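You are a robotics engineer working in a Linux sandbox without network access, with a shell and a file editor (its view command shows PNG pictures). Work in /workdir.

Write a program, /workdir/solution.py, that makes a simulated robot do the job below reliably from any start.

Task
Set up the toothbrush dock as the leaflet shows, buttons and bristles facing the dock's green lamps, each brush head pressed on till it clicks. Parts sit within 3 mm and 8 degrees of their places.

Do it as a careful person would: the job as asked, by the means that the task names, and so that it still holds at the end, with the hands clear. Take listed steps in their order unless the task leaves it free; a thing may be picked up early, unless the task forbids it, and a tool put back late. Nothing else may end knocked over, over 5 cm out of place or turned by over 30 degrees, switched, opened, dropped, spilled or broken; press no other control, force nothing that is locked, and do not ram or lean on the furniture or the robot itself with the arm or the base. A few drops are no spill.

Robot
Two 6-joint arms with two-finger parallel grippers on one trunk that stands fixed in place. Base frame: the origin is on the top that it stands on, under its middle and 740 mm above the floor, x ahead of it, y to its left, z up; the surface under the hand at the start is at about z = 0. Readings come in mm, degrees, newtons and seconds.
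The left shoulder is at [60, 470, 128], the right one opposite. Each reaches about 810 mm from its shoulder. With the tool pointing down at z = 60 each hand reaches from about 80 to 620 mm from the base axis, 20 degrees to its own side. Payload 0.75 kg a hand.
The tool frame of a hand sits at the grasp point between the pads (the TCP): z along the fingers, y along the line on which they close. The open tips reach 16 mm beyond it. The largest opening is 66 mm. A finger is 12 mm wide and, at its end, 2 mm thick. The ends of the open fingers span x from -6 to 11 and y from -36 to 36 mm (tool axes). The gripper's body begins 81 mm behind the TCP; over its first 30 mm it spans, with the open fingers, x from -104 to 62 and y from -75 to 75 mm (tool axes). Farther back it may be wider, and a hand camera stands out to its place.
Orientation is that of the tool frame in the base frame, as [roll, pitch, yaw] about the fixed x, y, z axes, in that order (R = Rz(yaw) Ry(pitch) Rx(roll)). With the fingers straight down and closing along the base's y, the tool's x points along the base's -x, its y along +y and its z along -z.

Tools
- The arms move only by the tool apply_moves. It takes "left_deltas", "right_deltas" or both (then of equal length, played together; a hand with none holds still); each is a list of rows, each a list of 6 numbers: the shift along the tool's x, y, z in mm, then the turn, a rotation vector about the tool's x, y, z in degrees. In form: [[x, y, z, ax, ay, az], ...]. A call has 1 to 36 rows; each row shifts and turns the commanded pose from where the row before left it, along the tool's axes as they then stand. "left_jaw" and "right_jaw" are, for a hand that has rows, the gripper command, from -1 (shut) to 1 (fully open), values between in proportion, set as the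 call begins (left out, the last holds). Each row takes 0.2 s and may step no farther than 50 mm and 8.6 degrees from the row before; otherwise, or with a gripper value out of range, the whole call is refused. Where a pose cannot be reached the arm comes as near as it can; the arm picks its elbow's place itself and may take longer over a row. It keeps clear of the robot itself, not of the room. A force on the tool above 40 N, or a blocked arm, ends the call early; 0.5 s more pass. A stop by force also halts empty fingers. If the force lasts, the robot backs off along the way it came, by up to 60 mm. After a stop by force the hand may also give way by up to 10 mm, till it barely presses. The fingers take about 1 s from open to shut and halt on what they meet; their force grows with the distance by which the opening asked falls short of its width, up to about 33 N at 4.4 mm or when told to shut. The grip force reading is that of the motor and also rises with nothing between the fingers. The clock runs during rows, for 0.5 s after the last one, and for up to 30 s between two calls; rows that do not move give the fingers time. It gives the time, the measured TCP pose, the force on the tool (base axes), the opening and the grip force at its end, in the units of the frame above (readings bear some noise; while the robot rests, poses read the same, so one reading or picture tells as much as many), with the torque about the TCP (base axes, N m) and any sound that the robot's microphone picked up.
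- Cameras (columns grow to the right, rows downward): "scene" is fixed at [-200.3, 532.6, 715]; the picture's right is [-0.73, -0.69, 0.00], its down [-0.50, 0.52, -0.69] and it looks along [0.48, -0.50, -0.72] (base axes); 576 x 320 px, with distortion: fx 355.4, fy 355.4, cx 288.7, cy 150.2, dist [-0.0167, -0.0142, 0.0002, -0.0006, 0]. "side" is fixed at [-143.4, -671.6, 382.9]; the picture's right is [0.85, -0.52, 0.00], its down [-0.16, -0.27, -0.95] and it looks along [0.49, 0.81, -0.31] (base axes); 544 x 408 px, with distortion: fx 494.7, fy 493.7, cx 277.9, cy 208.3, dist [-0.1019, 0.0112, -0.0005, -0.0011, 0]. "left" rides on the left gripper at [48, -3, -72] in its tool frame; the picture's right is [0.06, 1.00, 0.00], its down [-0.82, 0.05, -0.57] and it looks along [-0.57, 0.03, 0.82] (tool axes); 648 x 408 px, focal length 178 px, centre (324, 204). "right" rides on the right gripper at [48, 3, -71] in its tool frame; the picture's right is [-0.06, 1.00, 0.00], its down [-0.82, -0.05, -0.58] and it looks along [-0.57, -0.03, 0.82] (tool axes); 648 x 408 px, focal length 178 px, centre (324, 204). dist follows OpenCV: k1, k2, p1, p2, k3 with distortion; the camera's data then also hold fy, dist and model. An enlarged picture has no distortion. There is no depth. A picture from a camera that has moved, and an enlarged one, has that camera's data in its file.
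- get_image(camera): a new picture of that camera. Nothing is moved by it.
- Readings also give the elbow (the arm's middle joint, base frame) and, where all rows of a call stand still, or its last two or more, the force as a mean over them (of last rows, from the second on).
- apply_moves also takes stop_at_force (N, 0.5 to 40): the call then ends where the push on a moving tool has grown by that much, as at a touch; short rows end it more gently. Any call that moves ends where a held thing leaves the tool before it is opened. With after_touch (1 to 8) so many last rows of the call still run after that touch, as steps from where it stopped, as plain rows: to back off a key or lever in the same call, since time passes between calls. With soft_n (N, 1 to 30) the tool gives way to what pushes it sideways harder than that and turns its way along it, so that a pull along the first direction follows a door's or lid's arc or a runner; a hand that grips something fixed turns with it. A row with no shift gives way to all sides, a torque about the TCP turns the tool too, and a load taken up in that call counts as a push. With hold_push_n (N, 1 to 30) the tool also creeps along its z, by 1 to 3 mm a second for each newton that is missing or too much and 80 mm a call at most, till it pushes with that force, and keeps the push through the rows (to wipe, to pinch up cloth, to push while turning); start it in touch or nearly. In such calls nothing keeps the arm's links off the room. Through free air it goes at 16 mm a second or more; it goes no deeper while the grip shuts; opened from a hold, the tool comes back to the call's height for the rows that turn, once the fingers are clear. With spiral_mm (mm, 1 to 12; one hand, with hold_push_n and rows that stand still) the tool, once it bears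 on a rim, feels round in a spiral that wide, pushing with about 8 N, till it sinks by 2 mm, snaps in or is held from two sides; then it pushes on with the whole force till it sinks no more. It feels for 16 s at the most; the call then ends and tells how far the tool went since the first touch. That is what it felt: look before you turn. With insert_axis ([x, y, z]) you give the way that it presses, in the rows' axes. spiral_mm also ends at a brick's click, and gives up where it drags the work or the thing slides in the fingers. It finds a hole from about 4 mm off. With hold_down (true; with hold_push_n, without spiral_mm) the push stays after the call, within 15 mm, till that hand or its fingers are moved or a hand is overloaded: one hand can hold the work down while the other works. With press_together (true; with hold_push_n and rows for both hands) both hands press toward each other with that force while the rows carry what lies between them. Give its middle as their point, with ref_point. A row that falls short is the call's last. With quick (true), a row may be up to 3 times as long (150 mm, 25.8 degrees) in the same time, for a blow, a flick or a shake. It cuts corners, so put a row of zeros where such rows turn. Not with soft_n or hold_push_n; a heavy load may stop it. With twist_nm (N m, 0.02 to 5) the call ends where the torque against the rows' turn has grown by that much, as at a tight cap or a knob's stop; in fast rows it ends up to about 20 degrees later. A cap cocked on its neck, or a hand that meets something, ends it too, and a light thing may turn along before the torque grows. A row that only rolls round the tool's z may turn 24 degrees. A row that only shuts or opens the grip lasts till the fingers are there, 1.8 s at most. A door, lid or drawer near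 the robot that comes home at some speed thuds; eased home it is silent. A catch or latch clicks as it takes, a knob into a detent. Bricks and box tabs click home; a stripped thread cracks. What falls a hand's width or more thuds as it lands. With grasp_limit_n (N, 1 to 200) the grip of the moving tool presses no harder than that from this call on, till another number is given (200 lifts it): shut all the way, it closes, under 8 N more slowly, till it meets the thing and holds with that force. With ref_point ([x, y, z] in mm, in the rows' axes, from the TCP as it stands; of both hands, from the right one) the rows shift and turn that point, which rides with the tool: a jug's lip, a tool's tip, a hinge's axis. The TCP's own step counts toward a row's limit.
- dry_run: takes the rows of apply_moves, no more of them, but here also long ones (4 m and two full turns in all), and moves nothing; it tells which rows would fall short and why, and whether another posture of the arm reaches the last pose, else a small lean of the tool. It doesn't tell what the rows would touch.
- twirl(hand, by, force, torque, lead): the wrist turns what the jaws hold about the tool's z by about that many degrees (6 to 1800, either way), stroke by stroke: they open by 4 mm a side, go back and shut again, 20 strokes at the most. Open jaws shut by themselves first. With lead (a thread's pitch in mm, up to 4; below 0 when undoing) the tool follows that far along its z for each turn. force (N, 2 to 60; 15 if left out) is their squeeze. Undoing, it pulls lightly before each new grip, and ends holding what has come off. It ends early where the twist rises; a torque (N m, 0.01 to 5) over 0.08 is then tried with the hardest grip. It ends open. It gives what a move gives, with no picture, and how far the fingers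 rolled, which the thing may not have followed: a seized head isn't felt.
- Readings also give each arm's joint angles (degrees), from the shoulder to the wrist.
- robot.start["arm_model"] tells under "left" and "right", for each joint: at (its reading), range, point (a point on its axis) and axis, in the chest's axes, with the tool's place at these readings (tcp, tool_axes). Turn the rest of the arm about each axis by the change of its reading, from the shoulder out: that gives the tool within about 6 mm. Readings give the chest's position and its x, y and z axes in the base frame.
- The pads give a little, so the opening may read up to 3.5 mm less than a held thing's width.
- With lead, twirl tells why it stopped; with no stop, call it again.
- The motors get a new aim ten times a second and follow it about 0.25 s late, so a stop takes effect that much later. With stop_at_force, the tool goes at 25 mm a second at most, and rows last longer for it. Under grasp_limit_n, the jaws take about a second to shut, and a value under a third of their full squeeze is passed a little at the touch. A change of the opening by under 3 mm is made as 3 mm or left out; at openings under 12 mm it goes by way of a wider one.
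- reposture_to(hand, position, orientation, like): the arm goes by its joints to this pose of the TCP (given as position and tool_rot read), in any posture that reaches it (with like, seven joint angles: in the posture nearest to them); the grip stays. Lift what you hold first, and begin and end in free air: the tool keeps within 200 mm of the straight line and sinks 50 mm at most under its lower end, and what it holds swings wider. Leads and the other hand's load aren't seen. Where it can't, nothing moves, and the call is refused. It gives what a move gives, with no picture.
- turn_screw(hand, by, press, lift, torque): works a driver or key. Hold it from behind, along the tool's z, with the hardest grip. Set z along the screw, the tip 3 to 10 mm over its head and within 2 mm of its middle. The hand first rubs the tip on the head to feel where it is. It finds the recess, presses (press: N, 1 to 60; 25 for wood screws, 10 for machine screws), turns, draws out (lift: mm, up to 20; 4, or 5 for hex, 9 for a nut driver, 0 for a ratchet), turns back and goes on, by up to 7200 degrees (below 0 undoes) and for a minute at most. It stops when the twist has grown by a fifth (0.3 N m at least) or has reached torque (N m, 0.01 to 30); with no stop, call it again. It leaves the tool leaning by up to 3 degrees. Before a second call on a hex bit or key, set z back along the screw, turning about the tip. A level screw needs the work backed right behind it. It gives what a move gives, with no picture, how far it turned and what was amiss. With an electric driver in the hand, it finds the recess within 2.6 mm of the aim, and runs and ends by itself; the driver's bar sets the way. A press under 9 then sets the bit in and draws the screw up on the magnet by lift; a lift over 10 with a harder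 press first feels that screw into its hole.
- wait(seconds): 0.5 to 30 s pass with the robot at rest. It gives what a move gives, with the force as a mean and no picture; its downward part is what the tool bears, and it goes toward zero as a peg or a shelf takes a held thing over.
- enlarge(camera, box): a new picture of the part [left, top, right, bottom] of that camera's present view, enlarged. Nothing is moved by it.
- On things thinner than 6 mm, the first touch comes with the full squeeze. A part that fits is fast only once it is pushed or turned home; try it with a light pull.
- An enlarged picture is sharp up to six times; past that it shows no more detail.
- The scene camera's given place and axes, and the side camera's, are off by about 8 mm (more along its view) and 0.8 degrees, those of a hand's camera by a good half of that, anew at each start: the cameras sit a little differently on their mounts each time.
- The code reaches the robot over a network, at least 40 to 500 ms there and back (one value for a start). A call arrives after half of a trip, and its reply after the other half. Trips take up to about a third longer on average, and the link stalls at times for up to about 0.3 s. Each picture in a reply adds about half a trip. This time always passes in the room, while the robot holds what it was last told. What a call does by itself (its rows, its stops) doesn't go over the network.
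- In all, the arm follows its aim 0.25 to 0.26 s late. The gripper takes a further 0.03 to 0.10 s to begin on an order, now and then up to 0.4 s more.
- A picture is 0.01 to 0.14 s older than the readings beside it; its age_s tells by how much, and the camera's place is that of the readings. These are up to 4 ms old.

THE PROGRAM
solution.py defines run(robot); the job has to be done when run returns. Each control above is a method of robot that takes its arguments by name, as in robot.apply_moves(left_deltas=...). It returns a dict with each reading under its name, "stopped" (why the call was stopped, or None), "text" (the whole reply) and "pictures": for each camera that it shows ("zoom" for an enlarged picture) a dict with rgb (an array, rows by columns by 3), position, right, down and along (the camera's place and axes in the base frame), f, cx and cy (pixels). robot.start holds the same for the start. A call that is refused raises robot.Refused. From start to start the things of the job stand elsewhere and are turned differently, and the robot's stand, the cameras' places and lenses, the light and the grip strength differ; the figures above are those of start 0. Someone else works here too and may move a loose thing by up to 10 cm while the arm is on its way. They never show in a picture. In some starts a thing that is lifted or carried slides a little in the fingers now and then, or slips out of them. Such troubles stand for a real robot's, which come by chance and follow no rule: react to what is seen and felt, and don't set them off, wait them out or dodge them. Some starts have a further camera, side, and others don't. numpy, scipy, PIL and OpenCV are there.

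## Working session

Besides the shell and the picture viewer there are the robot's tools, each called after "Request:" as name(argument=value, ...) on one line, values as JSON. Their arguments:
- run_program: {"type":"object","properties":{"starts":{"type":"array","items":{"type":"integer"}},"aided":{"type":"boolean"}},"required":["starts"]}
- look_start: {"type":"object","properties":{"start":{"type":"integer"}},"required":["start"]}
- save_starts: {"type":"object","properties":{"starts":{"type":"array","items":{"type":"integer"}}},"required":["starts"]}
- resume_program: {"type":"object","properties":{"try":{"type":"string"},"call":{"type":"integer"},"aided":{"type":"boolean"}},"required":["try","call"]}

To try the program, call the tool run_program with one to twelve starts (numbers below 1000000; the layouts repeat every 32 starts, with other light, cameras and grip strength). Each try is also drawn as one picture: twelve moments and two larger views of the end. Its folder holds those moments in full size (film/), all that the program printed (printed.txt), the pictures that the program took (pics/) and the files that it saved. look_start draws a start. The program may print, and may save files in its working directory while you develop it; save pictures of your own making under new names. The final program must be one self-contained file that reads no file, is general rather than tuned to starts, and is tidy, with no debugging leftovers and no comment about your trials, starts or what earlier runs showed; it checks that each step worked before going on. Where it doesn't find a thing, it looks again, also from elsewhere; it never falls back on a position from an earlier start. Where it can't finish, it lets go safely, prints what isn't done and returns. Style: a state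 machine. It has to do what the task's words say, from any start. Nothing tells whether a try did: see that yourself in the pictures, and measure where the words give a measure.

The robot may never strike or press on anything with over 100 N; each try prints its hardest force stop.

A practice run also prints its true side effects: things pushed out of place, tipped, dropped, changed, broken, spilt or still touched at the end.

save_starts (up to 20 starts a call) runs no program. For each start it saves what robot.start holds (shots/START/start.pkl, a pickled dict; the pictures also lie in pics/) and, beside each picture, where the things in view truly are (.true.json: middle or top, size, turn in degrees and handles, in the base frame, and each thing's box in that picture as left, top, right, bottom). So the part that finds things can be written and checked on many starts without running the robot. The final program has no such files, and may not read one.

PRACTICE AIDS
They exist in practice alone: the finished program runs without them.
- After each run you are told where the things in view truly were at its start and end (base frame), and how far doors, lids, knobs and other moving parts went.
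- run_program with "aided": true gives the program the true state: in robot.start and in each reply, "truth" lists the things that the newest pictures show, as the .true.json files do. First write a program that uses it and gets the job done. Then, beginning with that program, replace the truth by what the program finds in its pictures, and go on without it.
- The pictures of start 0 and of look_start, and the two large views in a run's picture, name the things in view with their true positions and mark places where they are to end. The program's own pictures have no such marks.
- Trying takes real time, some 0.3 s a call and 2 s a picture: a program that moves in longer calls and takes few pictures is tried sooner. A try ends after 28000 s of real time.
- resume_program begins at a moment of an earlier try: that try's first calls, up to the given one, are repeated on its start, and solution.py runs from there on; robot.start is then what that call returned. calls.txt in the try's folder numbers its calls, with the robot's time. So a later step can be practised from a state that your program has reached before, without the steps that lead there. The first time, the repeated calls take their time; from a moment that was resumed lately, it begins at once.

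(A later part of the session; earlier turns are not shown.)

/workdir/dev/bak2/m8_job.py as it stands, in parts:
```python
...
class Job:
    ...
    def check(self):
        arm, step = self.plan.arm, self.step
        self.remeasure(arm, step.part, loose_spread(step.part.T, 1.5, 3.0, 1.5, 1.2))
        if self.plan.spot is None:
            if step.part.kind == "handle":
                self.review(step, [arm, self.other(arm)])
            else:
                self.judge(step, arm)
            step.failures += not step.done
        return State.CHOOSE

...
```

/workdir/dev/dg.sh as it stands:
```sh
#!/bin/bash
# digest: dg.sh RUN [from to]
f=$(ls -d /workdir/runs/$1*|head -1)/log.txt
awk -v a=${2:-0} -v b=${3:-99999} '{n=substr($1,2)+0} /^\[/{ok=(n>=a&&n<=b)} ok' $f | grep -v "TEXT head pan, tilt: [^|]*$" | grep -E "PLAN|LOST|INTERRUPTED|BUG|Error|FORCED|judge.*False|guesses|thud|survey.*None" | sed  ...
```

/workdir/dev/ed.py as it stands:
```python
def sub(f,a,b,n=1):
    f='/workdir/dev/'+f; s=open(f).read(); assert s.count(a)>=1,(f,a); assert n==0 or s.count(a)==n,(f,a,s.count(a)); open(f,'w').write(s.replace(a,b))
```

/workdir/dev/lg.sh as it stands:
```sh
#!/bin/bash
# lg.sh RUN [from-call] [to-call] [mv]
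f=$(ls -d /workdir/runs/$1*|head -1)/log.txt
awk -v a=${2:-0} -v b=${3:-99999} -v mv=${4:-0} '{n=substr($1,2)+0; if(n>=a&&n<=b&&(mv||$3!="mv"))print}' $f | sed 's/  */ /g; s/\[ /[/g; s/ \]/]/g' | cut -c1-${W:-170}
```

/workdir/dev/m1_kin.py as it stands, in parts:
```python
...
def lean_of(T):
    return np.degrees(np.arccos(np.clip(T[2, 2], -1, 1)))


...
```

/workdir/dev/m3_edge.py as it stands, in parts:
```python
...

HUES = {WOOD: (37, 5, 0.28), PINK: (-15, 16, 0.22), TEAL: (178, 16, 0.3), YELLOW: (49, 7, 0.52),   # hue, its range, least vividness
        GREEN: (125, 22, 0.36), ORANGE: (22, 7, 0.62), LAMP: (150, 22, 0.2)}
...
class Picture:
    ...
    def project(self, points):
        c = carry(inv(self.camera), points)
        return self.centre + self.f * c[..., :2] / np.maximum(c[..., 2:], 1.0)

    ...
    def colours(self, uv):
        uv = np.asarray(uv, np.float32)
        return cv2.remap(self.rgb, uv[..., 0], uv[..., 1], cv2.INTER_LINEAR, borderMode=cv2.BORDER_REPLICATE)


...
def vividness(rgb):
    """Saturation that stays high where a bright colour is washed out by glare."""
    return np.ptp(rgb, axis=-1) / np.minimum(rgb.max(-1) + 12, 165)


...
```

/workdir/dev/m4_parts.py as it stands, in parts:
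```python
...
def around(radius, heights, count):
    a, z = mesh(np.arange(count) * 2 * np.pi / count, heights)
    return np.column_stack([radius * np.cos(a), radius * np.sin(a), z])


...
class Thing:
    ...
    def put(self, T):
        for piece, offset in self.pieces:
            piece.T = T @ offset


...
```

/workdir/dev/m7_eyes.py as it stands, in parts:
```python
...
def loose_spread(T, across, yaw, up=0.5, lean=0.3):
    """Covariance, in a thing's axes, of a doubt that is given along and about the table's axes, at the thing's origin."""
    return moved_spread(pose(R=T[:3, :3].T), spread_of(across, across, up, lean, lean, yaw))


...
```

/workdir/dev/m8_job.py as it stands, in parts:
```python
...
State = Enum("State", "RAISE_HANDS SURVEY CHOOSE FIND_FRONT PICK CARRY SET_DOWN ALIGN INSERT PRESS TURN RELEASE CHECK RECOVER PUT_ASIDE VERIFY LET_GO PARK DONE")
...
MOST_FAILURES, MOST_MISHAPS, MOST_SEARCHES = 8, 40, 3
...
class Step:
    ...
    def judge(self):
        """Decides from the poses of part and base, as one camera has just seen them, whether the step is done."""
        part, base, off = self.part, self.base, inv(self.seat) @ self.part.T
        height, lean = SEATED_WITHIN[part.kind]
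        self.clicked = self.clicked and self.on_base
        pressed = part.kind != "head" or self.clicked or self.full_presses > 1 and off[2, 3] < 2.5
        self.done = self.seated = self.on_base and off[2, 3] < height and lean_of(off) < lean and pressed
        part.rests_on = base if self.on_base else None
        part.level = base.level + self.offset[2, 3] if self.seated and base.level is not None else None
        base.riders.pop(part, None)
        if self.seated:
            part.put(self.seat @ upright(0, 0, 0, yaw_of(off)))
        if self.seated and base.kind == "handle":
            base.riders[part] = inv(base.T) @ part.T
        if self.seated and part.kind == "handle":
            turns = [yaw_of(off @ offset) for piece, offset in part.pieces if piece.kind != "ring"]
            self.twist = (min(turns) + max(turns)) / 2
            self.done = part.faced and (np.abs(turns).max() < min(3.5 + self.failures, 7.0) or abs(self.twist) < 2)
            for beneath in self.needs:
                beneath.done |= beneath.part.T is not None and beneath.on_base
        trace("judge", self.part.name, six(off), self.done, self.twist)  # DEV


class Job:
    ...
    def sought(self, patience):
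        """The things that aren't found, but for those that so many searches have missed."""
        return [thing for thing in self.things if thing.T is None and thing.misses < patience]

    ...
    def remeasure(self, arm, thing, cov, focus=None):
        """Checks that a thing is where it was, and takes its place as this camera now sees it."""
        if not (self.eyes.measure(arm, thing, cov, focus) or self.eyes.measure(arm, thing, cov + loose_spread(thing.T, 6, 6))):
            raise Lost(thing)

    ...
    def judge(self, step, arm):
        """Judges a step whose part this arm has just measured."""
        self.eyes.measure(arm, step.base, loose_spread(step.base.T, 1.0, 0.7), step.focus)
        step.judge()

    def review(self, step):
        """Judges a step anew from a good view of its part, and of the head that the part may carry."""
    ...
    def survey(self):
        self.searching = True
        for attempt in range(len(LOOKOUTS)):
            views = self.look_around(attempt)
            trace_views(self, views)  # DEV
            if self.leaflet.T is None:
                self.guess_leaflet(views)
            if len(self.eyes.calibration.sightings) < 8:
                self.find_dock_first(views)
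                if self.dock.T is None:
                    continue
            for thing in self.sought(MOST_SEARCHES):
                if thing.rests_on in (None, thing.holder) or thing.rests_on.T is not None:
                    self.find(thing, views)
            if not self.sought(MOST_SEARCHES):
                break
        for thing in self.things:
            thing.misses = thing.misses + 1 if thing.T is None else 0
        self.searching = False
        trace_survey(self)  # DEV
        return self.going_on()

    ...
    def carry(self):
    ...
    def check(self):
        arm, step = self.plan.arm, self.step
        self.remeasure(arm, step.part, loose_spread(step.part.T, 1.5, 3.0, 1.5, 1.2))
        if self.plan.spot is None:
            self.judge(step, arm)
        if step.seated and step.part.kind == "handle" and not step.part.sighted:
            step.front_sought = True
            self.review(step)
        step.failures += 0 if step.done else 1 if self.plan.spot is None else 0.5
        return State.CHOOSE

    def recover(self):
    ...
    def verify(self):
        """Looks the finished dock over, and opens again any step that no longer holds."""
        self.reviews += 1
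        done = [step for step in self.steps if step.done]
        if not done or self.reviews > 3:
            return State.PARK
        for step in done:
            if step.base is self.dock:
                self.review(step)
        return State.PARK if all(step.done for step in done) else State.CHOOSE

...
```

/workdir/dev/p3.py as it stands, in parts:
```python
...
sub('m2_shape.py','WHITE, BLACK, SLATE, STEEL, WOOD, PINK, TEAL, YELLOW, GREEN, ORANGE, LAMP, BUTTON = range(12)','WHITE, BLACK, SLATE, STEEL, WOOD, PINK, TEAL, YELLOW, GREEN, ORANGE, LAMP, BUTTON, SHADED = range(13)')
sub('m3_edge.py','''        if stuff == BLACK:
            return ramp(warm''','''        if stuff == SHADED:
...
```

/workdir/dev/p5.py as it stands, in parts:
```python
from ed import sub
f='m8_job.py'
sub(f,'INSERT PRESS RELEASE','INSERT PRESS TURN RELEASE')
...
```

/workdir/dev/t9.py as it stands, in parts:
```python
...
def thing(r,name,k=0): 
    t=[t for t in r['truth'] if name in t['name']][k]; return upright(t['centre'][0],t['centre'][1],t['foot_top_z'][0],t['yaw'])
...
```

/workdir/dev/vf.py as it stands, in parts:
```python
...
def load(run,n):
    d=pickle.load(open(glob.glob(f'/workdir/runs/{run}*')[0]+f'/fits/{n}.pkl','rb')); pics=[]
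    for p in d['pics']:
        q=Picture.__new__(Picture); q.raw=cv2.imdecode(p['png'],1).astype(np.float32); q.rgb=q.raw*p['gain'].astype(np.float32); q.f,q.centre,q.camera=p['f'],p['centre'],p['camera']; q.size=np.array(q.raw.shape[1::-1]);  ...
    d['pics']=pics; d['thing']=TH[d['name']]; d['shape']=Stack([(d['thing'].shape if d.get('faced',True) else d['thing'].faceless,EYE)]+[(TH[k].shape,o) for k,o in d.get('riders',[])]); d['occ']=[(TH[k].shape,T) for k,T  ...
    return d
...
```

```bash
cd /workdir/dev && cat m4_parts.py; cat vf.py; cat rf.py
```

```text
from m3_edge import *  # BUILD-DROP
# ---------------------------------------------------------------- the things of the job (mm; buttons, bristles and lamps face -y)

FACING_FRONT = spin(0, 90.0)
DOCK_TOP, POST_PITCH, POST_Y, POST_TOP = 24.0, 60.0, 5.4, 42.0
TRAY_FLOOR = 4.0
SHOULDER_TOP, COLLAR_TOP, SHAFT_TOP = 140.2, 149.3, 175.0
PANEL_MIDDLE, CUP_MIDDLE = np.array([0, -12, 81.3]), np.array([0, 0, 71.0])
BRUSH_TOP = 255.0   # of a finished brush on the dock
BRUSHES = ((PINK, YELLOW), (BLACK, GREEN), (TEAL, ORANGE))   # handle and ring, from the left as the lamps face you
COLOUR_NAMES = {PINK: "pink", BLACK: "black", TEAL: "teal", YELLOW: "yellow", GREEN: "green", ORANGE: "orange"}


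def dock_shape():
    shape = Shape().box((200, 85, 22), (0, 0, DOCK_TOP - 11), ROUNDED, 4, 6.55)
    for k in (-1, 0, 1):
        shape.patch((15.8, 3.84), pose((k * POST_PITCH, -31, DOCK_TOP + 0.2)), LAMP, 1.5)
    return shape


def tray_shape():
    shape = Shape().box((172, 56, 16), (0, 0, 8), SLATE, 4, 1.0, solid=False).patch((166.7, 50.7), pose((0, 0, 15.55)), WHITE, 4, hollow=True)
    for k in (-1, 0, 1):
        shape.circle(5.45, TRAY_FLOOR, (0, 1), (-1, 0), SLATE, 28, marking=True, frame=pose((k * POST_PITCH, 0, 0)))
    for k in (-1, 1):
        shape.solid(box_corners((171.4, 1.9, 15.4), (0, k * 26.75, 8))).solid(box_corners((1.9, 55.4, 15.4), (k * 84.75, 0, 8)))
    return shape.solid(box_corners((171.4, 55.4, 3.4), (0, 0, 2)))


def handle_shape(colour, panel=True):
    shape = Shape().turned([(12.0, 0), (13.9, 3), (13.9, 30), (14.0, 60), (13.9, 90), (13.25, 115), (11.85, 139), (10.6, SHOULDER_TOP)], colour, 2.5, 32)
    shape.thin_below(85.0, 0 if colour == BLACK else 1)   # seen from above, its glossy flanks mirror what lies around
    shape.turned([(6.55, SHOULDER_TOP), (6.55, COLLAR_TOP - 1.1), (5.45, COLLAR_TOP)], WHITE, 1.7)
    shape.turned([(2.04, COLLAR_TOP), (2.04, SHAFT_TOP - 0.6), (1.44, SHAFT_TOP)], STEEL, 1.7, 12)
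    if panel:
        shape.box((10.55, 5, 61.5), PANEL_MIDDLE, WHITE, 2, 0.8)
        for side in (-1, 1):
            for (y0, z0), (y1, z1) in (((-12.8, 53), (-12.7, 90)), ((-12.7, 90), (-12.15, 110))):
                shape.line((side * 5.275, y0, z0), (side * 5.275, y1, z1), (side, 0, 0), (0, -1, 0), colour, 2, marking=True)
        shape.circle(4.55, 15.1, (0, 1), (1, 0), BUTTON, 16, marking=True, frame=pose((0, 0, 100.3), FACING_FRONT))
    return shape


def ring_shape(colour):
    shape = Shape().turned([(11.05, 0), (11.5, 0.45), (11.5, 8.55), (11.05, 9)], colour, 1.6, 56)
    shape.bore = radius, low, high = 6.92, 0.85, 8.15
    shape.circle(radius + low, 9, (0, 1), (-1, 1), colour, 40)
    return shape.circle(radius, high, (-1, 1), (-1, 0), colour, 40).circle(radius, low, (-1, 0), (-1, -1), colour, 40)


def head_shape():
    shape = Shape(plain=True).turned([(7.7, 0), (7.7, 6.5), (7.52, 14.5), (6.8, 24.5), (5.73, 35.5), (4.25, 47.5), (3.55, 56.5), (3.6, 65.5)], SHADED, 2)
    cup = pose(CUP_MIDDLE, FACING_FRONT)
    return shape.turned([(4.4, -3.6), (6.55, -1.5), (6.55, 3.9)], SHADED, 1.3, frame=cup).turned([(6.0, 3.9), (6.0, 11.35)], SHADED, 1.3, frame=cup)


def finger_shape(width):
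    """Both fingers in the tool's frame at an opening."""
    shape = Shape()
    for s in (-1, 1):
        y = s * (width / 2 - 0.08)
        front, back, outer = np.array([8.6, y, 16]), np.array([-1.4, y, 16]), np.array([8.6, y + s * 1.75, 16])
        rise_front, rise_back = np.array([0.201, s * 0.448, -1]), np.array([-0.359, s * 0.101, -1])
        shape.line(outer + rise_front, outer + 22 * rise_front, (1, 0, -0.3), (0, s, 1), BLACK, 0.7, marking=True)
        shape.line(front - (0.7, 0, 0), back + (0.7, 0, 0), (0, -s * 0.3, -1), (0, -s, 1), BLACK, 0.4, marking=True)
        shape.line(back + rise_back, back + 40 * rise_back, (1, 0, 0), (-0.3, -s, 0), BLACK, 1.2, marking=True)
    return shape


def finger_hull(width, side):
    return np.array([(x, side * (width / 2 + y), 16 - up) for up in (0, 85)
                     for x in (-1.4 - 0.36 * up, 8.6 + 0.2 * up) for y in (0.1 * up, 1.75 + 0.45 * up)])


def finger_cover(width):
    """What the fingers hide from the hand's camera, in the tool's frame."""
    return Shape().solid(finger_hull(width, -1)).solid(finger_hull(width, 1))


def balls_along(a, b, radius, count):
    return np.column_stack([np.linspace(a, b, count), np.full(count, radius)])


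def around(radius, heights, count):
    a, z = mesh(np.arange(count) * 2 * np.pi / count, heights)
    return np.column_stack([radius * np.cos(a), radius * np.sin(a), z])


def slab_probes(size, z):
    """Points on a flat thing and points just beside it."""
    x, y = mesh(np.linspace(-1, 1, 8) * (size[0] / 2 - 9), np.linspace(-1, 1, 3) * (size[1] / 2 - 9))
    inner = np.column_stack([x, y, 0 * x + z])
    x, y = np.hstack([mesh(np.linspace(-0.85, 0.85, 7), (-1, 1)), mesh((-1, 1), np.linspace(-0.6, 0.6, 4))])
    return inner, np.column_stack([x * (size[0] / 2 + 14), y * (size[1] / 2 + 14), 0 * x + size[2] / 2])


def panel_faces(T, camera):
    """Whether the panel of a handle at this pose faces a camera squarely enough for its edges to tell the handle's turn."""
    return unit(carry(inv(T), camera[:3, 3]) - PANEL_MIDDLE)[1] < -0.17


class Thing:
    """Something on the table: how it looks, the room it takes (boxes, rods and balls) and where it is."""

    def __init__(self, name, kind, shape, stuff, size, probes, boxes=None, rods=(), balls=np.zeros((0, 4))):
        self.name, self.kind, self.shape, self.stuff, self.size = name, kind, shape, stuff, np.array(size, float)
        self.inner, self.outer = probes
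        self.middle = self.size * UP / 2
        self.boxes = [(pose(self.middle), self.size / 2)] if boxes is None else boxes
        self.rods, self.balls = rods, balls
        self.T = None          # pose, while it is known
        self.was = None        # its pose before it was lost
        self.misses = 0        # searches in a row that did not find it
        self.fell_at = None    # where it left the fingers, if it did
        self.faced = True      # whether it is known where its front is
        self.sighted = False   # of a handle: whether its panel was seen squarely since it last moved
        self.faceless = None   # of a handle: its shape without the panel
        self.level = None      # its height, while it stands upright on something known
        self.rests_on = None   # the thing that carries it, if it isn't the table
        self.riders = {}       # the things that sit fast on it, with their poses in its frame
        self.mark = None       # its number in the calibration
        self.last_view = None  # the arm that last measured it, and its joint angles then
        self.holder = None     # the holder that it comes in
        self.slots = []        # of a holder: where its parts stand

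    @property
    def top(self):
        return min(self.size[2] + (5.0 if self.was is None else self.was[2, 3]), BRUSH_TOP)

    @property
    def rides(self):
        return self.rests_on is not None and self in self.rests_on.riders

    @property
    def pieces(self):
        return [(self, EYE)] + list(self.riders.items())

    def whole(self, T, camera):
        """The shape of the thing at a pose, with its riders; a handle's panel counts only if it faces the camera."""
        front = self.faced and panel_faces(T, camera)
        return Stack([(piece.shape if front or piece.faceless is None else piece.faceless, offset) for piece, offset in self.pieces])

    def bounds(self, margin=0.0):
        """Corners of a box round the thing and its riders."""
        size = np.append(self.size[:2], max(offset[2, 3] + piece.size[2] for piece, offset in self.pieces))
        return box_corners(size + 2 * margin, size * UP / 2)

    def put(self, T):
        for piece, offset in self.pieces:
            piece.T = T @ offset


def make_dock():
    size = (200, 85, DOCK_TOP)
    posts = [((k * POST_PITCH, POST_Y, 20), (k * POST_PITCH, POST_Y, POST_TOP - 4.5), 4.5) for k in (-1, 0, 1)]
    return Thing("dock", "dock", dock_shape(), WHITE, size, slab_probes(size, DOCK_TOP), rods=posts)


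def make_tray():
    size = (172, 56, 16)
    x, y = mesh(np.linspace(-78, 78, 9), (-20, 0, 20))
    walls = [(pose((0, k * 26.8, 8)), np.array([86, 1.2, 8])) for k in (-1, 1)] + [(pose((k * 84.8, 0, 8)), np.array([1.2, 28, 8])) for k in (-1, 1)]
    return Thing("drip tray", "tray", tray_shape(), SLATE, size, slab_probes(size, 8), walls, balls=np.column_stack([x, y, 0 * x + 8, 0 * x + 8]))


def make_handle(colour):
    probes = around(3, np.linspace(22, 130, 8), 2), np.vstack([around(26, (40, 85, 125), 6), around(4, (-22, 172), 3)])
    handle = Thing(COLOUR_NAMES[colour] + " handle", "handle", handle_shape(colour), colour, (28, 28, SHAFT_TOP), probes, [],
                   [((0, 0, 14), (0, 0, 128), 14), ((0, 0, 140), (0, 0, 170), 5)], balls_along((0, 0, 14), (0, 0, 130), 14, 8))
    handle.faced, handle.faceless = False, handle_shape(colour, panel=False)
    return handle


def make_ring(colour):
    return Thing(COLOUR_NAMES[colour] + " ring", "ring", ring_shape(colour), colour, (23, 23, 9), (around(9.2, [6], 10), around(21, [4], 10)), [],
                 [((0, 0, -2), (0, 0, -1), 11.5)], np.column_stack([around(7, [4.5], 6), np.full(6, 4.5)]))


def make_head(number):
    probes = around(1, np.linspace(5, 70, 9), 2), np.vstack([around(18, (10, 35, 60), 6), around(3, (-13, 90), 3)])
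    return Thing(f"brush head {number}", "head", head_shape(), WHITE, (15.4, 15.4, 77.5), probes, [],
                 [((0, 0, 8), (0, 0, 61), 7.5), ((0, 0, 70.5), (0, -5, 70.5), 7.5)], balls_along((0, 0, 8), (0, -2, 69.5), 8, 5))


def make_holder(name, size, pitch, level, peg_top=0.0):
    holder = Thing(name, "holder", Shape().box(size, (0, 0, size[2] / 2), WOOD, 4, 1.0), WOOD, size, slab_probes(size, size[2]),
                   rods=[((k * pitch, 0, 0), (k * pitch, 0, peg_top - 2), 2) for k in (-1, 0, 1) if peg_top])
    holder.slots = [pose((k * pitch, 0, level)) for k in (-1, 0, 1)]
    return holder


def make_holders():
    return make_holder("handle block", (200, 56, 24), 65, 5), make_holder("peg board", (170, 50, 12), 55, 12, 28)


def make_leaflet():
    face = pose((0, -48, 132.5), spin(0, 90 - np.degrees(np.arctan2(96, 265))))
    shape = Shape().patch((420, 282), face, WHITE, 8).solid(np.array([(x, y, z) for x in (-210, 210) for y, z in ((-95, 0), (96, 0), (0, 264))]))
    x, y = mesh(np.linspace(-198, 198, 9), (-130, -90, -30, 40))
    inner = carry(face, np.column_stack([x, y, 0 * x]))
    x, y = np.hstack([mesh(np.linspace(-200, 200, 9), [-162]), mesh((-232, 232), (-135, -115, -95, -70))])
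    boxes = [(face @ pose((0, 0, -10)), np.array([210, 141, 10])), (pose((0, 48, 132.5)), np.array([210, 48, 132.5]))]
    return Thing("leaflet", "leaflet", shape, WHITE, (420, 193, 265), (inner, carry(face, np.column_stack([x, y, 0 * x]))), boxes)


def make_pole():
    """The pole between the arms, which is part of the robot."""
    foot, knee = np.array([0.0, 0, 108]), np.array([-156.0, -5, 573])
    shape = Shape().turned([(52, 0), (52, 112)], BLACK, 200, 4).turned([(25, 0), (25, 490)], BLACK, 900, 4, pose(foot, swing(UP, knee - foot)))
    pole = Thing("pole", "pole", shape, BLACK, (330, 104, 580), (None, None), [], [((0, 0, 0), (0, 0, 66), 54), (foot, knee, 28)])
    pole.T = EYE
    return pole


import sys,pickle,glob
from dbg import *
from m7_eyes import *
def things():
    L=[make_pole(),make_dock(),make_leaflet(),make_tray(),*make_holders()]
    L+=[make_handle(c) for c,_ in BRUSHES]+[make_ring(c) for _,c in BRUSHES]+[make_head(k) for k in(1,2,3)]
    return {t.name:t for t in L}
TH=things()
def load(run,n):
    d=pickle.load(open(glob.glob(f'/workdir/runs/{run}*')[0]+f'/fits/{n}.pkl','rb')); pics=[]
    for p in d['pics']:
        q=Picture.__new__(Picture); q.raw=cv2.imdecode(p['png'],1).astype(np.float32); q.rgb=q.raw*p['gain'].astype(np.float32); q.f,q.centre,q.camera=p['f'],p['centre'],p['camera']; q.size=np.array(q.raw.shape[1::-1]); q.arm=None; pics.append(q)
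    d['pics']=pics; d['thing']=TH[d['name']]; d['shape']=Stack([(d['thing'].shape if d.get('faced',True) else d['thing'].faceless,EYE)]+[(TH[k].shape,o) for k,o in d.get('riders',[])]); d['occ']=[(TH[k].shape,T) for k,T in d['others']]+[(finger_cover(d['opening']),d['tool'])]
    return d
if __name__=='__main__':
    run=sys.argv[1]; ims=[]
    for a in sys.argv[2:]:
        d=load(run,a.rstrip('pr'))
        for p in d['pics']:
            im=draw(p,[] if a.endswith('r') else [(d['shape'],d['T'] if a.endswith('p') else d['fit'])],d['occ'])
            cv2.putText(im,f"{a} {d['name']} {d['share']:.2f}",(20,20),0,.6,(255,255,0),2); ims.append(im)
    c=min(len(ims),3) if len(ims)!=4 else 2; w=648 if len(ims)<=4 else 520
    mont(ims,c,w=w,h=w*408//648)
import sys,time
from vf import *
def refit(d):
    return best_fit(d['pics'],d['shape'],[(d['T']@s,moved_spread(pose(R=s[:3,:3].T),d['cov'])) for s in d['starts']],d['occ'])
if __name__=='__main__':
    run=sys.argv[1]; ims=[]; show='-v' in sys.argv
    for a in [a for a in sys.argv[2:] if a!='-v']:
        d=load(run,a); t=time.time(); f=refit(d)
        print(a,d['name'],f"old {d['share']:.2f} new {f.share:.2f} n {f.count} miss {f.miss:.2f} sur {f.surprise:.1f}",six(inv(d['fit'])@f.T),f'{time.time()-t:.2f}s')
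        if show:
            im=draw(d['pics'][0],[(d['shape'],f.T)],d['occ']); cv2.putText(im,f"{a} {d['name']} {f.share:.2f}",(20,20),0,.6,(255,255,0),2); ims.append(im)
    if show:
        c=min(len(ims),3) if len(ims)!=4 else 2; w=648 if len(ims)<=4 else 520
        mont(ims,c,w=w,h=w*408//648)
```

```bash
cd /workdir/dev && cat > t70.py <<'E'
from vf import *
def hue(c):
    r,g,b=np.moveaxis(c,-1,0); return np.degrees(np.arctan2(np.sqrt(3)*(g-b),2*r-g-b))
for n in (103,106,128):
    d=load('039_start79',n); p=d['pics'][0]
    for name,pts in (('top',around(9.5,[9],16)),('side',around(11.5,[4.5],16))):
        c=p.colours(p.project(carry(d['fit'],pts))[None])[0]
        print(n,name,'hue',hue(c).round(),'viv',vividness(c).round(2), c[0].round(), (p.rgb/np.maximum(p.raw,1)).reshape(-1,3).max(0))
E
python3 t70.py; ls /workdir/runs | tail -40 | tr '\n' ' '; du -sh /workdir/runs; df -h /workdir | tail -1
```

```text
103 top hue [47. 47. 48. 60. 64. 64. 46. 55. 55. 49. 47. 46. 46. 48. 48. 48.] viv [0.28 0.35 0.37 0.32 0.35 0.39 0.52 0.53 0.55 0.63 0.52 0.46 0.46 0.59 0.56 0.41] [169. 158. 123.] [0.72 0.77 0.82]
103 side hue [45. 41. 42. 46. 57. 42. 50. 37. 47. 46. 43. 43. 46. 46. 46. 46.] viv [0.77 0.54 0.5  0.44 0.35 0.74 0.74 0.62 0.59 0.46 0.51 0.56 0.71 0.79 0.76 0.76] [96. 75. 13.] [0.72 0.77 0.82]
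106 top hue [49. 69. 71. 71. 71. 71. 41. 70. 69. 69. 70. 69. 69. 63. 68. 69.] viv [0.68 0.49 0.42 0.4  0.42 0.44 0.43 0.44 0.48 0.49 0.48 0.48 0.51 0.6  0.55 0.49] [180. 157.  68.] [0.72 0.77 0.82]
106 side hue [47. 45. 41. 70. 71. 70. 43. 69. 69. 69. 60. 46. 46. 47. 47. 46.] viv [0.73 0.65 0.55 0.4  0.43 0.44 0.51 0.5  0.49 0.49 0.71 0.63 0.74 0.78 0.75 0.72] [123.  99.  25.] [0.72 0.77 0.82]
128 top hue [  48.   52.   55.   54.   55.   55.   55.   55.   55.   54.   54.   54. -138.   51.   52.   54.] viv [0.85 0.83 0.75 0.74 0.72 0.7  0.68 0.68 0.7  0.72 0.73 0.75 0.12 0.84 0.82 0.78] [176. 146.  36.] [0.82 0.89 0.99]
128 side hue [  43.   39.   44.   45.   46.   48.   49.   50.   59.   56.   55.   54. -138.   51.   53.   52.] viv [0.58 0.27 0.55 0.66 0.73 0.79 0.9  0.49 0.64 0.7  0.72 0.75 0.06 0.85 0.8  0.82] [163. 134.  67.] [0.82 0.89 0.99]
034_start30 034_start31 035_start21 035_start32 035_start33 035_start34 035_start36 035_start37 035_start38 035_start39 036_start35 036_start40 036_start41 036_start42 036_start43 036_start44 036_start45 036_start49 037_start46 037_start47 037_start48 037_start49 037_start50 037_start51 037_start52 037_start53 038_start17 038_start49 039_start54 039_start55 039_start56 039_start57 039_start58 039_start59 039_start60 039_start61 039_start62 039_start63 039_start66 039_start79 15G	/workdir/runs
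/dev/vda        252G   18G   64G  22% /
```

```bash
cd /workdir/dev && cat > t71.py <<'E'
from vf import *
import re,collections,os
def hue(c):
    r,g,b=np.moveaxis(c,-1,0); return np.degrees(np.arctan2(np.sqrt(3)*(g-b),2*r-g-b))
S=collections.defaultdict(list)
for run in sorted(glob.glob('/workdir/runs/03[2-9]_*')):
    if not os.path.exists(run+'/log.txt'): continue
    for line in open(run+'/log.txt'):
        m=re.search(r'fit (\d+) (\w+) ring \w ([\d.]+) n (\d+)',line)
        if m and float(m[3])>0.4 and int(m[4])>10:
            try: d=load(os.path.basename(run),m[1])
            except Exception as e: continue
            p=d['pics'][0]
            if lean_of(d['fit'])>20: continue
            c=p.colours(p.project(carry(d['fit'],around(9.7,[9],24)))[None])[0]
            S[m[2]].append((np.median(hue(c)),np.median(vividness(c)),float(m[3]),int(m[4]),os.path.basename(run),m[1]))
for k,v in S.items():
    a=np.array([x[:4] for x in v]); print(k,len(a))
    for j,n in enumerate(('hue','viv','share','count')): print('  ',n,np.percentile(a[:,j],[0,0.5,2,10,50,90,98,99.5,100]).round(2))
pickle.dump(dict(S),open('/tmp/ringhue.pkl','wb'))
E
time python3 t71.py
```

```text
real	0m0.506s
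user	0m0.587s
sys	0m0.043s
```

```bash
cd /workdir/dev && grep -m3 "ring" /workdir/runs/039_start79/log.txt | cut -c1-200; grep -m2 "fit.*ring" /workdir/runs/039_start79/log.txt | cut -c1-250; cat fl.sh; cat dev_trace.py
```

```text
[64 t126] guesses green ring [(2.61, array([ 408., -227.,    0.,    0.,    0.,    0.]))]
[67 t135]  fit 16 green ring r share 0.96 n 100 miss 0.36 sur 0.2 f 1071 moved [-1.4  -2.42  0.43  0.01  0.09 -0.01] true [403.0, -230.0, 5.0] 80 tilt=0 foot_top_z=[0.0, 9.0]
[67 t135] guesses yellow ring [(1.99, array([ 186., -218.,    0.,    0.,    0.,    0.]))]
[67 t135]  fit 16 green ring r share 0.96 n 100 miss 0.36 sur 0.2 f 1071 moved [-1.4  -2.42  0.43  0.01  0.09 -0.01] true [403.0, -230.0, 5.0] 80 tilt=0 foot_top_z=[0.0, 9.0]
[69 t138]  fit 17 yellow ring r share 0.73 n 77 miss 0.21 sur 0.3 f 873 moved [-0.88 -1.44  0.27 -0.03 -0.05 -0.01] true [181.0, -218.0, 5.0] -108 tilt=0 foot_top_z=[0.0, 9.0]
#!/bin/bash
# fl.sh RUN from to [grep] : short list of fits
W=260 ./lg.sh $1 $2 $3 | grep -v "TEXT head pan\|settle\|survey\|resid\|errors" | grep "${4:-.}" | sed 's/foot_top_z.*//; s/real.*//; s/toothbrush//; s/miss //; s/share //; s/brush head/head/; s/ t[0-9]*\]/]/' | python3 -c "
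import sys,re
for l in sys.stdin: print(re.sub(r'(-?\d+\.\d)\d+(?=[ \]])(?=[^\[]*\])',r'\1',l.rstrip()).replace('.0,',',')[:${WW:-150}])"
import pickle, time, os
np.set_printoptions(precision=2, suppress=True, linewidth=220)
_LOG = open('log.txt', 'w'); _T0 = time.time(); _N = {'fit': 0, 'call': 0, 't': 0, 'truth': {}}
def trace(*a):
    print(f"[{_N['call']} t{_N['t']:.0f}]", *[round(x, 2) if isinstance(x, float) else x for x in a], file=_LOG, flush=True)
def trace_move(arm, reply, rows):
    trace('   mv', arm.side[0], rows, arm.tool[:3, 3].round(), 'err', arm.goal - arm.q, 'cmd', arm.command - arm.q, 'q', arm.q.round(), 'F', arm.force.round(), 'w', arm.opening, reply['stopped'] or '',
          _extra(reply))
    if _extra(reply): trace('TEXT', _extra(reply))
def _extra(reply): return ' | '.join(l for l in reply['text'].splitlines() if not l.startswith(('t:', 'left_', 'right_', 'chest', 'left joints', 'right joints')))
def _true(t, T):
    c = carry(T, t.middle); tr = [x for x in _N.get('now') or [] if all(w in x['name'] for w in t.name.split()[:2])]
    if not tr: return ''
    x = min(tr, key=lambda x: np.linalg.norm(x['centre'] - c))
    return f"true {np.round(x['centre'], 1).tolist()} {x['yaw']:.0f}" + ''.join(f' {k}={v}' for k, v in x.items() if k not in ('name', 'centre', 'yaw', 'box', 'size'))
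def trace_fit(pics, thing, T, cov, others, fit, starts):
    _N['fit'] += 1; n = _N['fit']; pic = pics[0]
    trace(' fit', n, thing.name, pic.arm.side[0], f'share {fit.share:.2f} n {fit.count} miss {fit.miss:.2f} sur {fit.surprise:.1f} f {pic.f:.0f}', 'moved', six(inv(T) @ fit.T), _true(thing, fit.T))
    os.makedirs('fits', exist_ok=True)
    pickle.dump(dict(pics=[dict(png=cv2.imencode('.png', p.raw.astype(np.uint8))[1], gain=(p.rgb.sum((0, 1)) / p.raw.sum((0, 1))), f=p.f, centre=p.centre, camera=p.camera) for p in pics],
                     name=thing.name, faced=thing.faced, T=T, cov=cov, fit=fit.T, share=fit.share, starts=np.array(starts), opening=pic.opening, tool=pic.arm.tool_at(pic.q),
                     riders=[(t.name, o) for t, o in thing.riders.items()], others=[(t.name, t.T) for t in _N['job'].eyes.known(thing) if any(s is t.shape for s, _ in others)]), open(f'fits/{n}.pkl', 'wb'))
def trace_state(job, state):
    _N['job'] = job
    trace('STATE', state.name, job.step.part.name if job.step else '', f'real {time.time() - _T0:.0f} cpu {time.process_time():.0f}')
    os.makedirs('st', exist_ok=True)
    if not os.path.exists(f"st/{_N['call']}.pkl"): _Out(open(f"st/{_N['call']}.pkl", 'wb'), job).dump((job, state, _N['call'], _N['truth']))
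class _Out(pickle.Pickler):
    def __init__(s, f, job): super().__init__(f); s.job = job
    def persistent_id(s, o):
        if isinstance(o, type) and globals().get(o.__name__) is o and o.__module__ == __name__: return ('cls', o.__name__)
        if isinstance(o, _Spy): return ('robot',)
        if isinstance(o, Shape): return ('shape', [t.name + '-' * (t.faceless is o) for t in s.job.things if o in (t.shape, t.faceless)][0])
        if isinstance(o, np.ndarray) and o.size > 200000: return ('big',)
class _In(pickle.Unpickler):
    def __init__(s, f, robot):
        super().__init__(f); s.robot = robot
        L = [make_pole(), make_dock(), make_leaflet(), make_tray(), *make_holders()] + [make_handle(c) for c, _ in BRUSHES] + [make_ring(c) for _, c in BRUSHES] + [make_head(k) for k in (1, 2, 3)]
        s.shapes = {t.name: t.shape for t in L} | {t.name + '-': t.faceless for t in L}
    def persistent_load(s, p):
        return globals()[p[1]] if p[0] == 'cls' else s.robot if p[0] == 'robot' else s.shapes[p[1]] if p[0] == 'shape' else None
def _resume(robot, path):
    job, state, _N['call'], _N['truth'] = _In(open(path, 'rb'), _Spy(robot)).load()
    for t in job.things:
        if not hasattr(t, 'fell_at'): t.fell_at = None
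        if not hasattr(t, 'misses'): t.misses = 0
        if not hasattr(t, 'sighted'): t.sighted = False
    if not hasattr(job, 'leaflet_guess'): job.leaflet_guess = None
    if not hasattr(job, 'errands'): job.errands = []
    _N['fit'] = 1000; job.run(state)
def trace_trouble(e):
    import traceback
    trace('INTERRUPTED', e) if isinstance(e, Interrupted) else trace('BUG', traceback.format_exc())
def trace_plan(job):
    p = job.plan; T = job.step.part.T @ p.tool
    trace('PLAN', job.step.part.name, p.arm.side, f'cost {p.cost:.1f} lean {180 - lean_of(T):.0f}', 'q', p.arm.joints_for(T).round(), 'spot', None if p.spot is None else six(p.spot).round())
def trace_survey(job):
    for t in job.things[1:]:
        if t.T is None: trace('  survey', t.name, None); continue
        c = carry(t.T, t.middle); tr = [x for x in _N['truth'].values() if all(w in x['name'] for w in t.name.split()[:2])]
        tr = min(tr, key=lambda x: np.linalg.norm(x['centre'] - c)) if tr else None
        trace('  survey', t.name, t.T[:3, 3].round(1), round(yaw_of(t.T), 1), round(lean_of(t.T), 1), *(('off', (c - tr['centre'])[:2].round(1), round(wrap(yaw_of(t.T) - tr['yaw']), 1)) if tr else ()))
    for a in job.arms: trace('  errors', a.errors)
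    for arm, q, seen, w, mark in job.eyes.calibration.sightings: trace('  resid', arm.side[0], mark, q.round(), six(inv(job.eyes.calibration.marks[mark]) @ arm.camera_at(q) @ seen))
class _Spy:
    def __init__(s, robot): s._r = robot; s.start = robot.start; s.Refused = robot.Refused; s._see(robot.start)
    def _see(s, r):
        _N['t'] = r.get('t', _N['t']); _N['now'] = r.get('truth')
        for x in r.get('truth') or []: _N['truth'][x['name'] + (str(x['centre']) if 'head' in x['name'] else '')] = x
    def __getattr__(s, k):
        def call(**a):
            _N['call'] += 1; r = getattr(s._r, k)(**a); s._see(r); return r
        return call
def trace_views(job, views):
    if _N['call'] < 60: return
    os.makedirs('views', exist_ok=True)
    pickle.dump([dict(png=cv2.imencode('.png', p.raw.astype(np.uint8))[1], gain=(p.rgb.sum((0, 1)) / p.raw.sum((0, 1))), f=p.f, centre=p.centre, camera=p.camera, q=p.q, side=p.arm.side, opening=p.opening, rods=p.robot_rods) for p in views], open(f"views/{_N['call']}.pkl", 'wb'))
```

```bash
cd /workdir/dev && sed -i 's/ring \\w (\[\\d.\]+) n/ring \\w share ([\\d.]+) n/' t71.py && grep -n "re.search" t71.py && time python3 t71.py
```

```text
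9:        m=re.search(r'fit (\d+) (\w+) ring \w share ([\d.]+) n (\d+)',line)
green 606
   hue [117.64 117.89 119.17 122.1  124.4  126.62 129.73 134.04 134.61]
   viv [0.17 0.19 0.22 0.37 0.49 0.52 0.59 0.65 0.69]
   share [0.47 0.6  0.65 0.73 0.87 0.97 1.   1.   1.  ]
   count [ 29.    32.    35.    49.    65.    94.    98.   101.95 103.  ]
yellow 621
   hue [43.66 43.78 44.54 46.   47.82 50.74 59.33 69.31 80.29]
   viv [0.13 0.34 0.37 0.53 0.74 0.93 1.03 1.1  1.14]
   share [0.41 0.43 0.61 0.79 0.96 1.   1.   1.   1.  ]
   count [ 13.   16.4  30.4  46.   69.  102.  105.  106.  106. ]
orange 638
   hue [12.95 13.45 14.8  20.38 23.63 25.26 27.97 29.97 35.03]
   viv [0.31 0.35 0.37 0.61 0.76 0.95 1.06 1.16 1.27]
   share [0.47 0.6  0.67 0.78 0.97 1.   1.   1.   1.  ]
   count [ 32.  33.  34.  50.  72. 103. 105. 106. 106.]
real	0m15.098s
user	0m12.107s
sys	0m1.018s
```

```bash
cd /workdir/dev && mkdir -p bak8 && cp m?_*.py head.txt build.py dev_trace.py bak8/ && cat > /tmp/x.py <<'E'
from ed import sub
sub('m3_edge.py','YELLOW: (49, 7, 0.52)','YELLOW: (59, 17, 0.52)')
sub('m8_job.py','''            for beneath in self.needs:
                beneath.done |= beneath.part.T is not None and beneath.on_base
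''','''        if self.on_base and part.kind == "handle":   # the tray can't leave from under a handle
            for tray in self.needs:
                tray.part.put(tray.seat)
                tray.part.rests_on, tray.done, tray.seated = base, True, True
''')
sub('m8_job.py','''            for thing in self.sought(MOST_SEARCHES):
                if thing.rests_on in (None, thing.holder) or thing.rests_on.T is not None:
''','''            for thing in sorted(self.sought(MOST_SEARCHES), key=lambda thing: thing.kind == "tray" and thing.rests_on is self.dock):
                if thing.T is None and (thing.rests_on in (None, thing.holder) or thing.rests_on.T is not None):
''')
sub('m8_job.py','''        self.remeasure(arm, step.part, loose_spread(step.part.T, 1.5, 3.0, 1.5, 1.2))
        if self.plan.spot is None:
            self.judge(step, arm)
''','''        try:
            self.remeasure(arm, step.part, loose_spread(step.part.T, 1.5, 3.0, 1.5, 1.2))
            if self.plan.spot is None:
                self.judge(step, arm)
        except Lost:
            if self.plan.spot is not None:
                raise
            self.review(step)
''')
E
PYTHONPATH=. python3 /tmp/x.py; python3 rf.py 039_start79 103 104 106 107 108 109 17
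```

```text
103 yellow ring old 0.82 new 0.92 n 47 miss 0.11 sur 0.2 [-0.02  0.01 -0.01 -0.01  0.01 -0.01] 0.01s
104 yellow ring old 0.77 new 0.94 n 48 miss 0.12 sur 0.1 [ 1.43 -1.24  2.13  3.69  4.17  0.28] 0.13s
106 yellow ring old 0.42 new 1.00 n 31 miss 0.15 sur 0.2 [ 0.04 -0.02 -0.13 -0.01 -0.1   0.  ] 0.01s
107 yellow ring old 0.44 new 1.00 n 31 miss 0.14 sur 0.1 [ 0.11 -0.07 -0.08 -0.08 -0.35  0.  ] 0.02s
108 yellow ring old 0.45 new 1.00 n 31 miss 0.17 sur 0.1 [ 0.03 -0.01 -0.12 -0.02 -0.12  0.01] 0.02s
109 yellow ring old 0.59 new 1.00 n 31 miss 0.17 sur 0.1 [-0.44  0.44  5.29 -0.25 -1.12  0.12] 0.02s
17 yellow ring old 0.73 new 1.00 n 106 miss 0.20 sur 0.4 [ 0.   -0.04  0.16 -0.02 -0.1   0.  ] 0.06s
```

```bash
cd /workdir/dev && cat > /tmp/x.py <<'E'
from ed import sub
sub('m8_job.py','''            if step.base is self.dock:
                self.review(step)
        return State.PARK if all''','''            if step.part.kind == "handle":
                self.review(step)
        return State.PARK if all''')
E
PYTHONPATH=. python3 /tmp/x.py; python3 build.py 039_start79@251; cat build.py
```

```text
2544 lines
import sys,re
final='final' in sys.argv; extra=[a for a in sys.argv[1:] if a.endswith('.py')]
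mods=['m1_kin','m2_shape','m3_edge','m4_parts','m5_arm','m6_space','m7_eyes','m8_job']
top,body=[],[]
for m in mods:
    for l in open(f'/workdir/dev/{m}.py').read().rstrip().split('\n')+['','']:
        if l.endswith('# BUILD-DROP') or (final and l.endswith('# DEV')): continue
        if l.endswith('# BUILD-TOP'): top.append(l.replace('  # BUILD-TOP','')); continue
        body.append(l)
top=sorted(set(top),key=lambda l:('scipy' in l,'enum' not in l and 'contextlib' not in l and 'itertools' not in l,l))
head=open('/workdir/dev/head.txt').read()
src=head+'\n'.join(top)+'\n\n'+'\n'.join(body).rstrip()+'\n'
if not final:
    src=src.replace('    Job(robot).run()','    Job(_Spy(robot)).run()')+'\n'+open('/workdir/dev/dev_trace.py').read()
    for a in sys.argv[1:]:
        if '@' in a:
            import glob
            r,n=a.split('@'); src+=f"\ndef run(robot): _resume(robot, '{glob.glob('/workdir/runs/'+r+'*')[0]}/st/{n}.pkl')\n"
    for e in extra: src+='\n'+open('/workdir/dev/'+e).read()
else: src=src.replace(' as trouble:',':')
compile(src,'solution.py','exec'); open('/workdir/solution.py','w').write(src); print(len(src.splitlines()),'lines')
```

Request:
resume_program(try="039_start79", call=251, aided=true)

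```text
start 79: the program ran to its end; ended at 748 s after 234 calls; force stops 0; side effects: none; picture: runs/040_start79/film.png
truly, at the start (base frame, mm): toothbrush dock middle [186.0, 90.0, 21.0], turned 13.0 degrees; drip tray middle [397.0, 287.0, 8.0], turned 82.0 degrees; pink toothbrush handle middle [486.0, 104.0, 93.0], turned -86.0 degrees; yellow name ring middle [181.0, -218.0, 5.0], turned -108.0 degrees; black toothbrush handle middle [508.0, 232.0, 93.0], turned -122.0 degrees; green name ring middle [403.0, -230.0, 5.0], turned 80.0 degrees; teal toothbrush handle middle [497.0, 168.0, 93.0], turned -92.0 degrees; orange name ring middle [425.0, -6.0, 5.0], turned -107.0 degrees; brush head middle [287.0, -119.0, 50.0], turned -83.0 degrees; brush head middle [294.0, -174.0, 50.0], turned -83.0 degrees; brush head middle [301.0, -228.0, 50.0], turned -83.0 degrees; peg board middle [296.0, -174.0, 14.0], turned -83.0 degrees; handle block middle [497.0, 168.0, 12.0], turned -100.0 degrees; leaflet middle [672.0, -70.0, 133.0], turned -88.0 degrees
truly, at the end (base frame, mm): toothbrush dock middle [186.0, 90.0, 21.0], turned 13.0 degrees; drip tray middle [186.0, 95.0, 32.0], turned -167.0 degrees; pink toothbrush handle middle [126.0, 82.0, 116.0], turned 14.0 degrees; yellow name ring middle [126.0, 81.0, 173.0], turned -104.0 degrees; black toothbrush handle middle [185.0, 95.0, 116.0], turned 15.0 degrees; green name ring middle [185.0, 95.0, 173.0], turned -94.0 degrees; teal toothbrush handle middle [243.0, 109.0, 116.0], turned 13.0 degrees; orange name ring middle [243.0, 109.0, 173.0], turned -13.0 degrees; brush head middle [127.0, 80.0, 216.0], turned 15.0 degrees; brush head middle [244.0, 107.0, 215.0],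 turned 13.0 degrees; brush head middle [186.0, 93.0, 215.0], turned 15.0 degrees; peg board middle [294.0, -178.0, 14.0], turned -83.0 degrees
The dock is set up.
```

```bash
cd /workdir/dev && python3 build.py && W=130 ./dg.sh 040_start79 | head -40
```

```text
2542 lines
284 t444 PLAN orange ring left cost 2.5 lean 10 q -54. 50. 51. 5. 69. 161. spot None
314 t483 PLAN brush head 1 right cost 11.3 lean 28 q 58. 0. 135. -42. 35. -100. spot None
357 t548 PLAN brush head 2 right cost 15.1 lean 0 q 57. 21. 99. -1. 62. -72. spot 310. 0. 0. 0. 0. 90.
375 t582 PLAN brush head 2 left cost 4.9 lean 20 q -59. 30. 88. -11. 45. -145. spot None
409 t629 PLAN brush head 3 right cost 11.4 lean 0 q 52. 14. 109. -1. 58. -87. spot 310. 0. 0. -0. -0. -150.
428 t661 PLAN brush head 3 left cost 1.3 lean 0 q -63. 42. 63. 3. 74. -98. spot None
```

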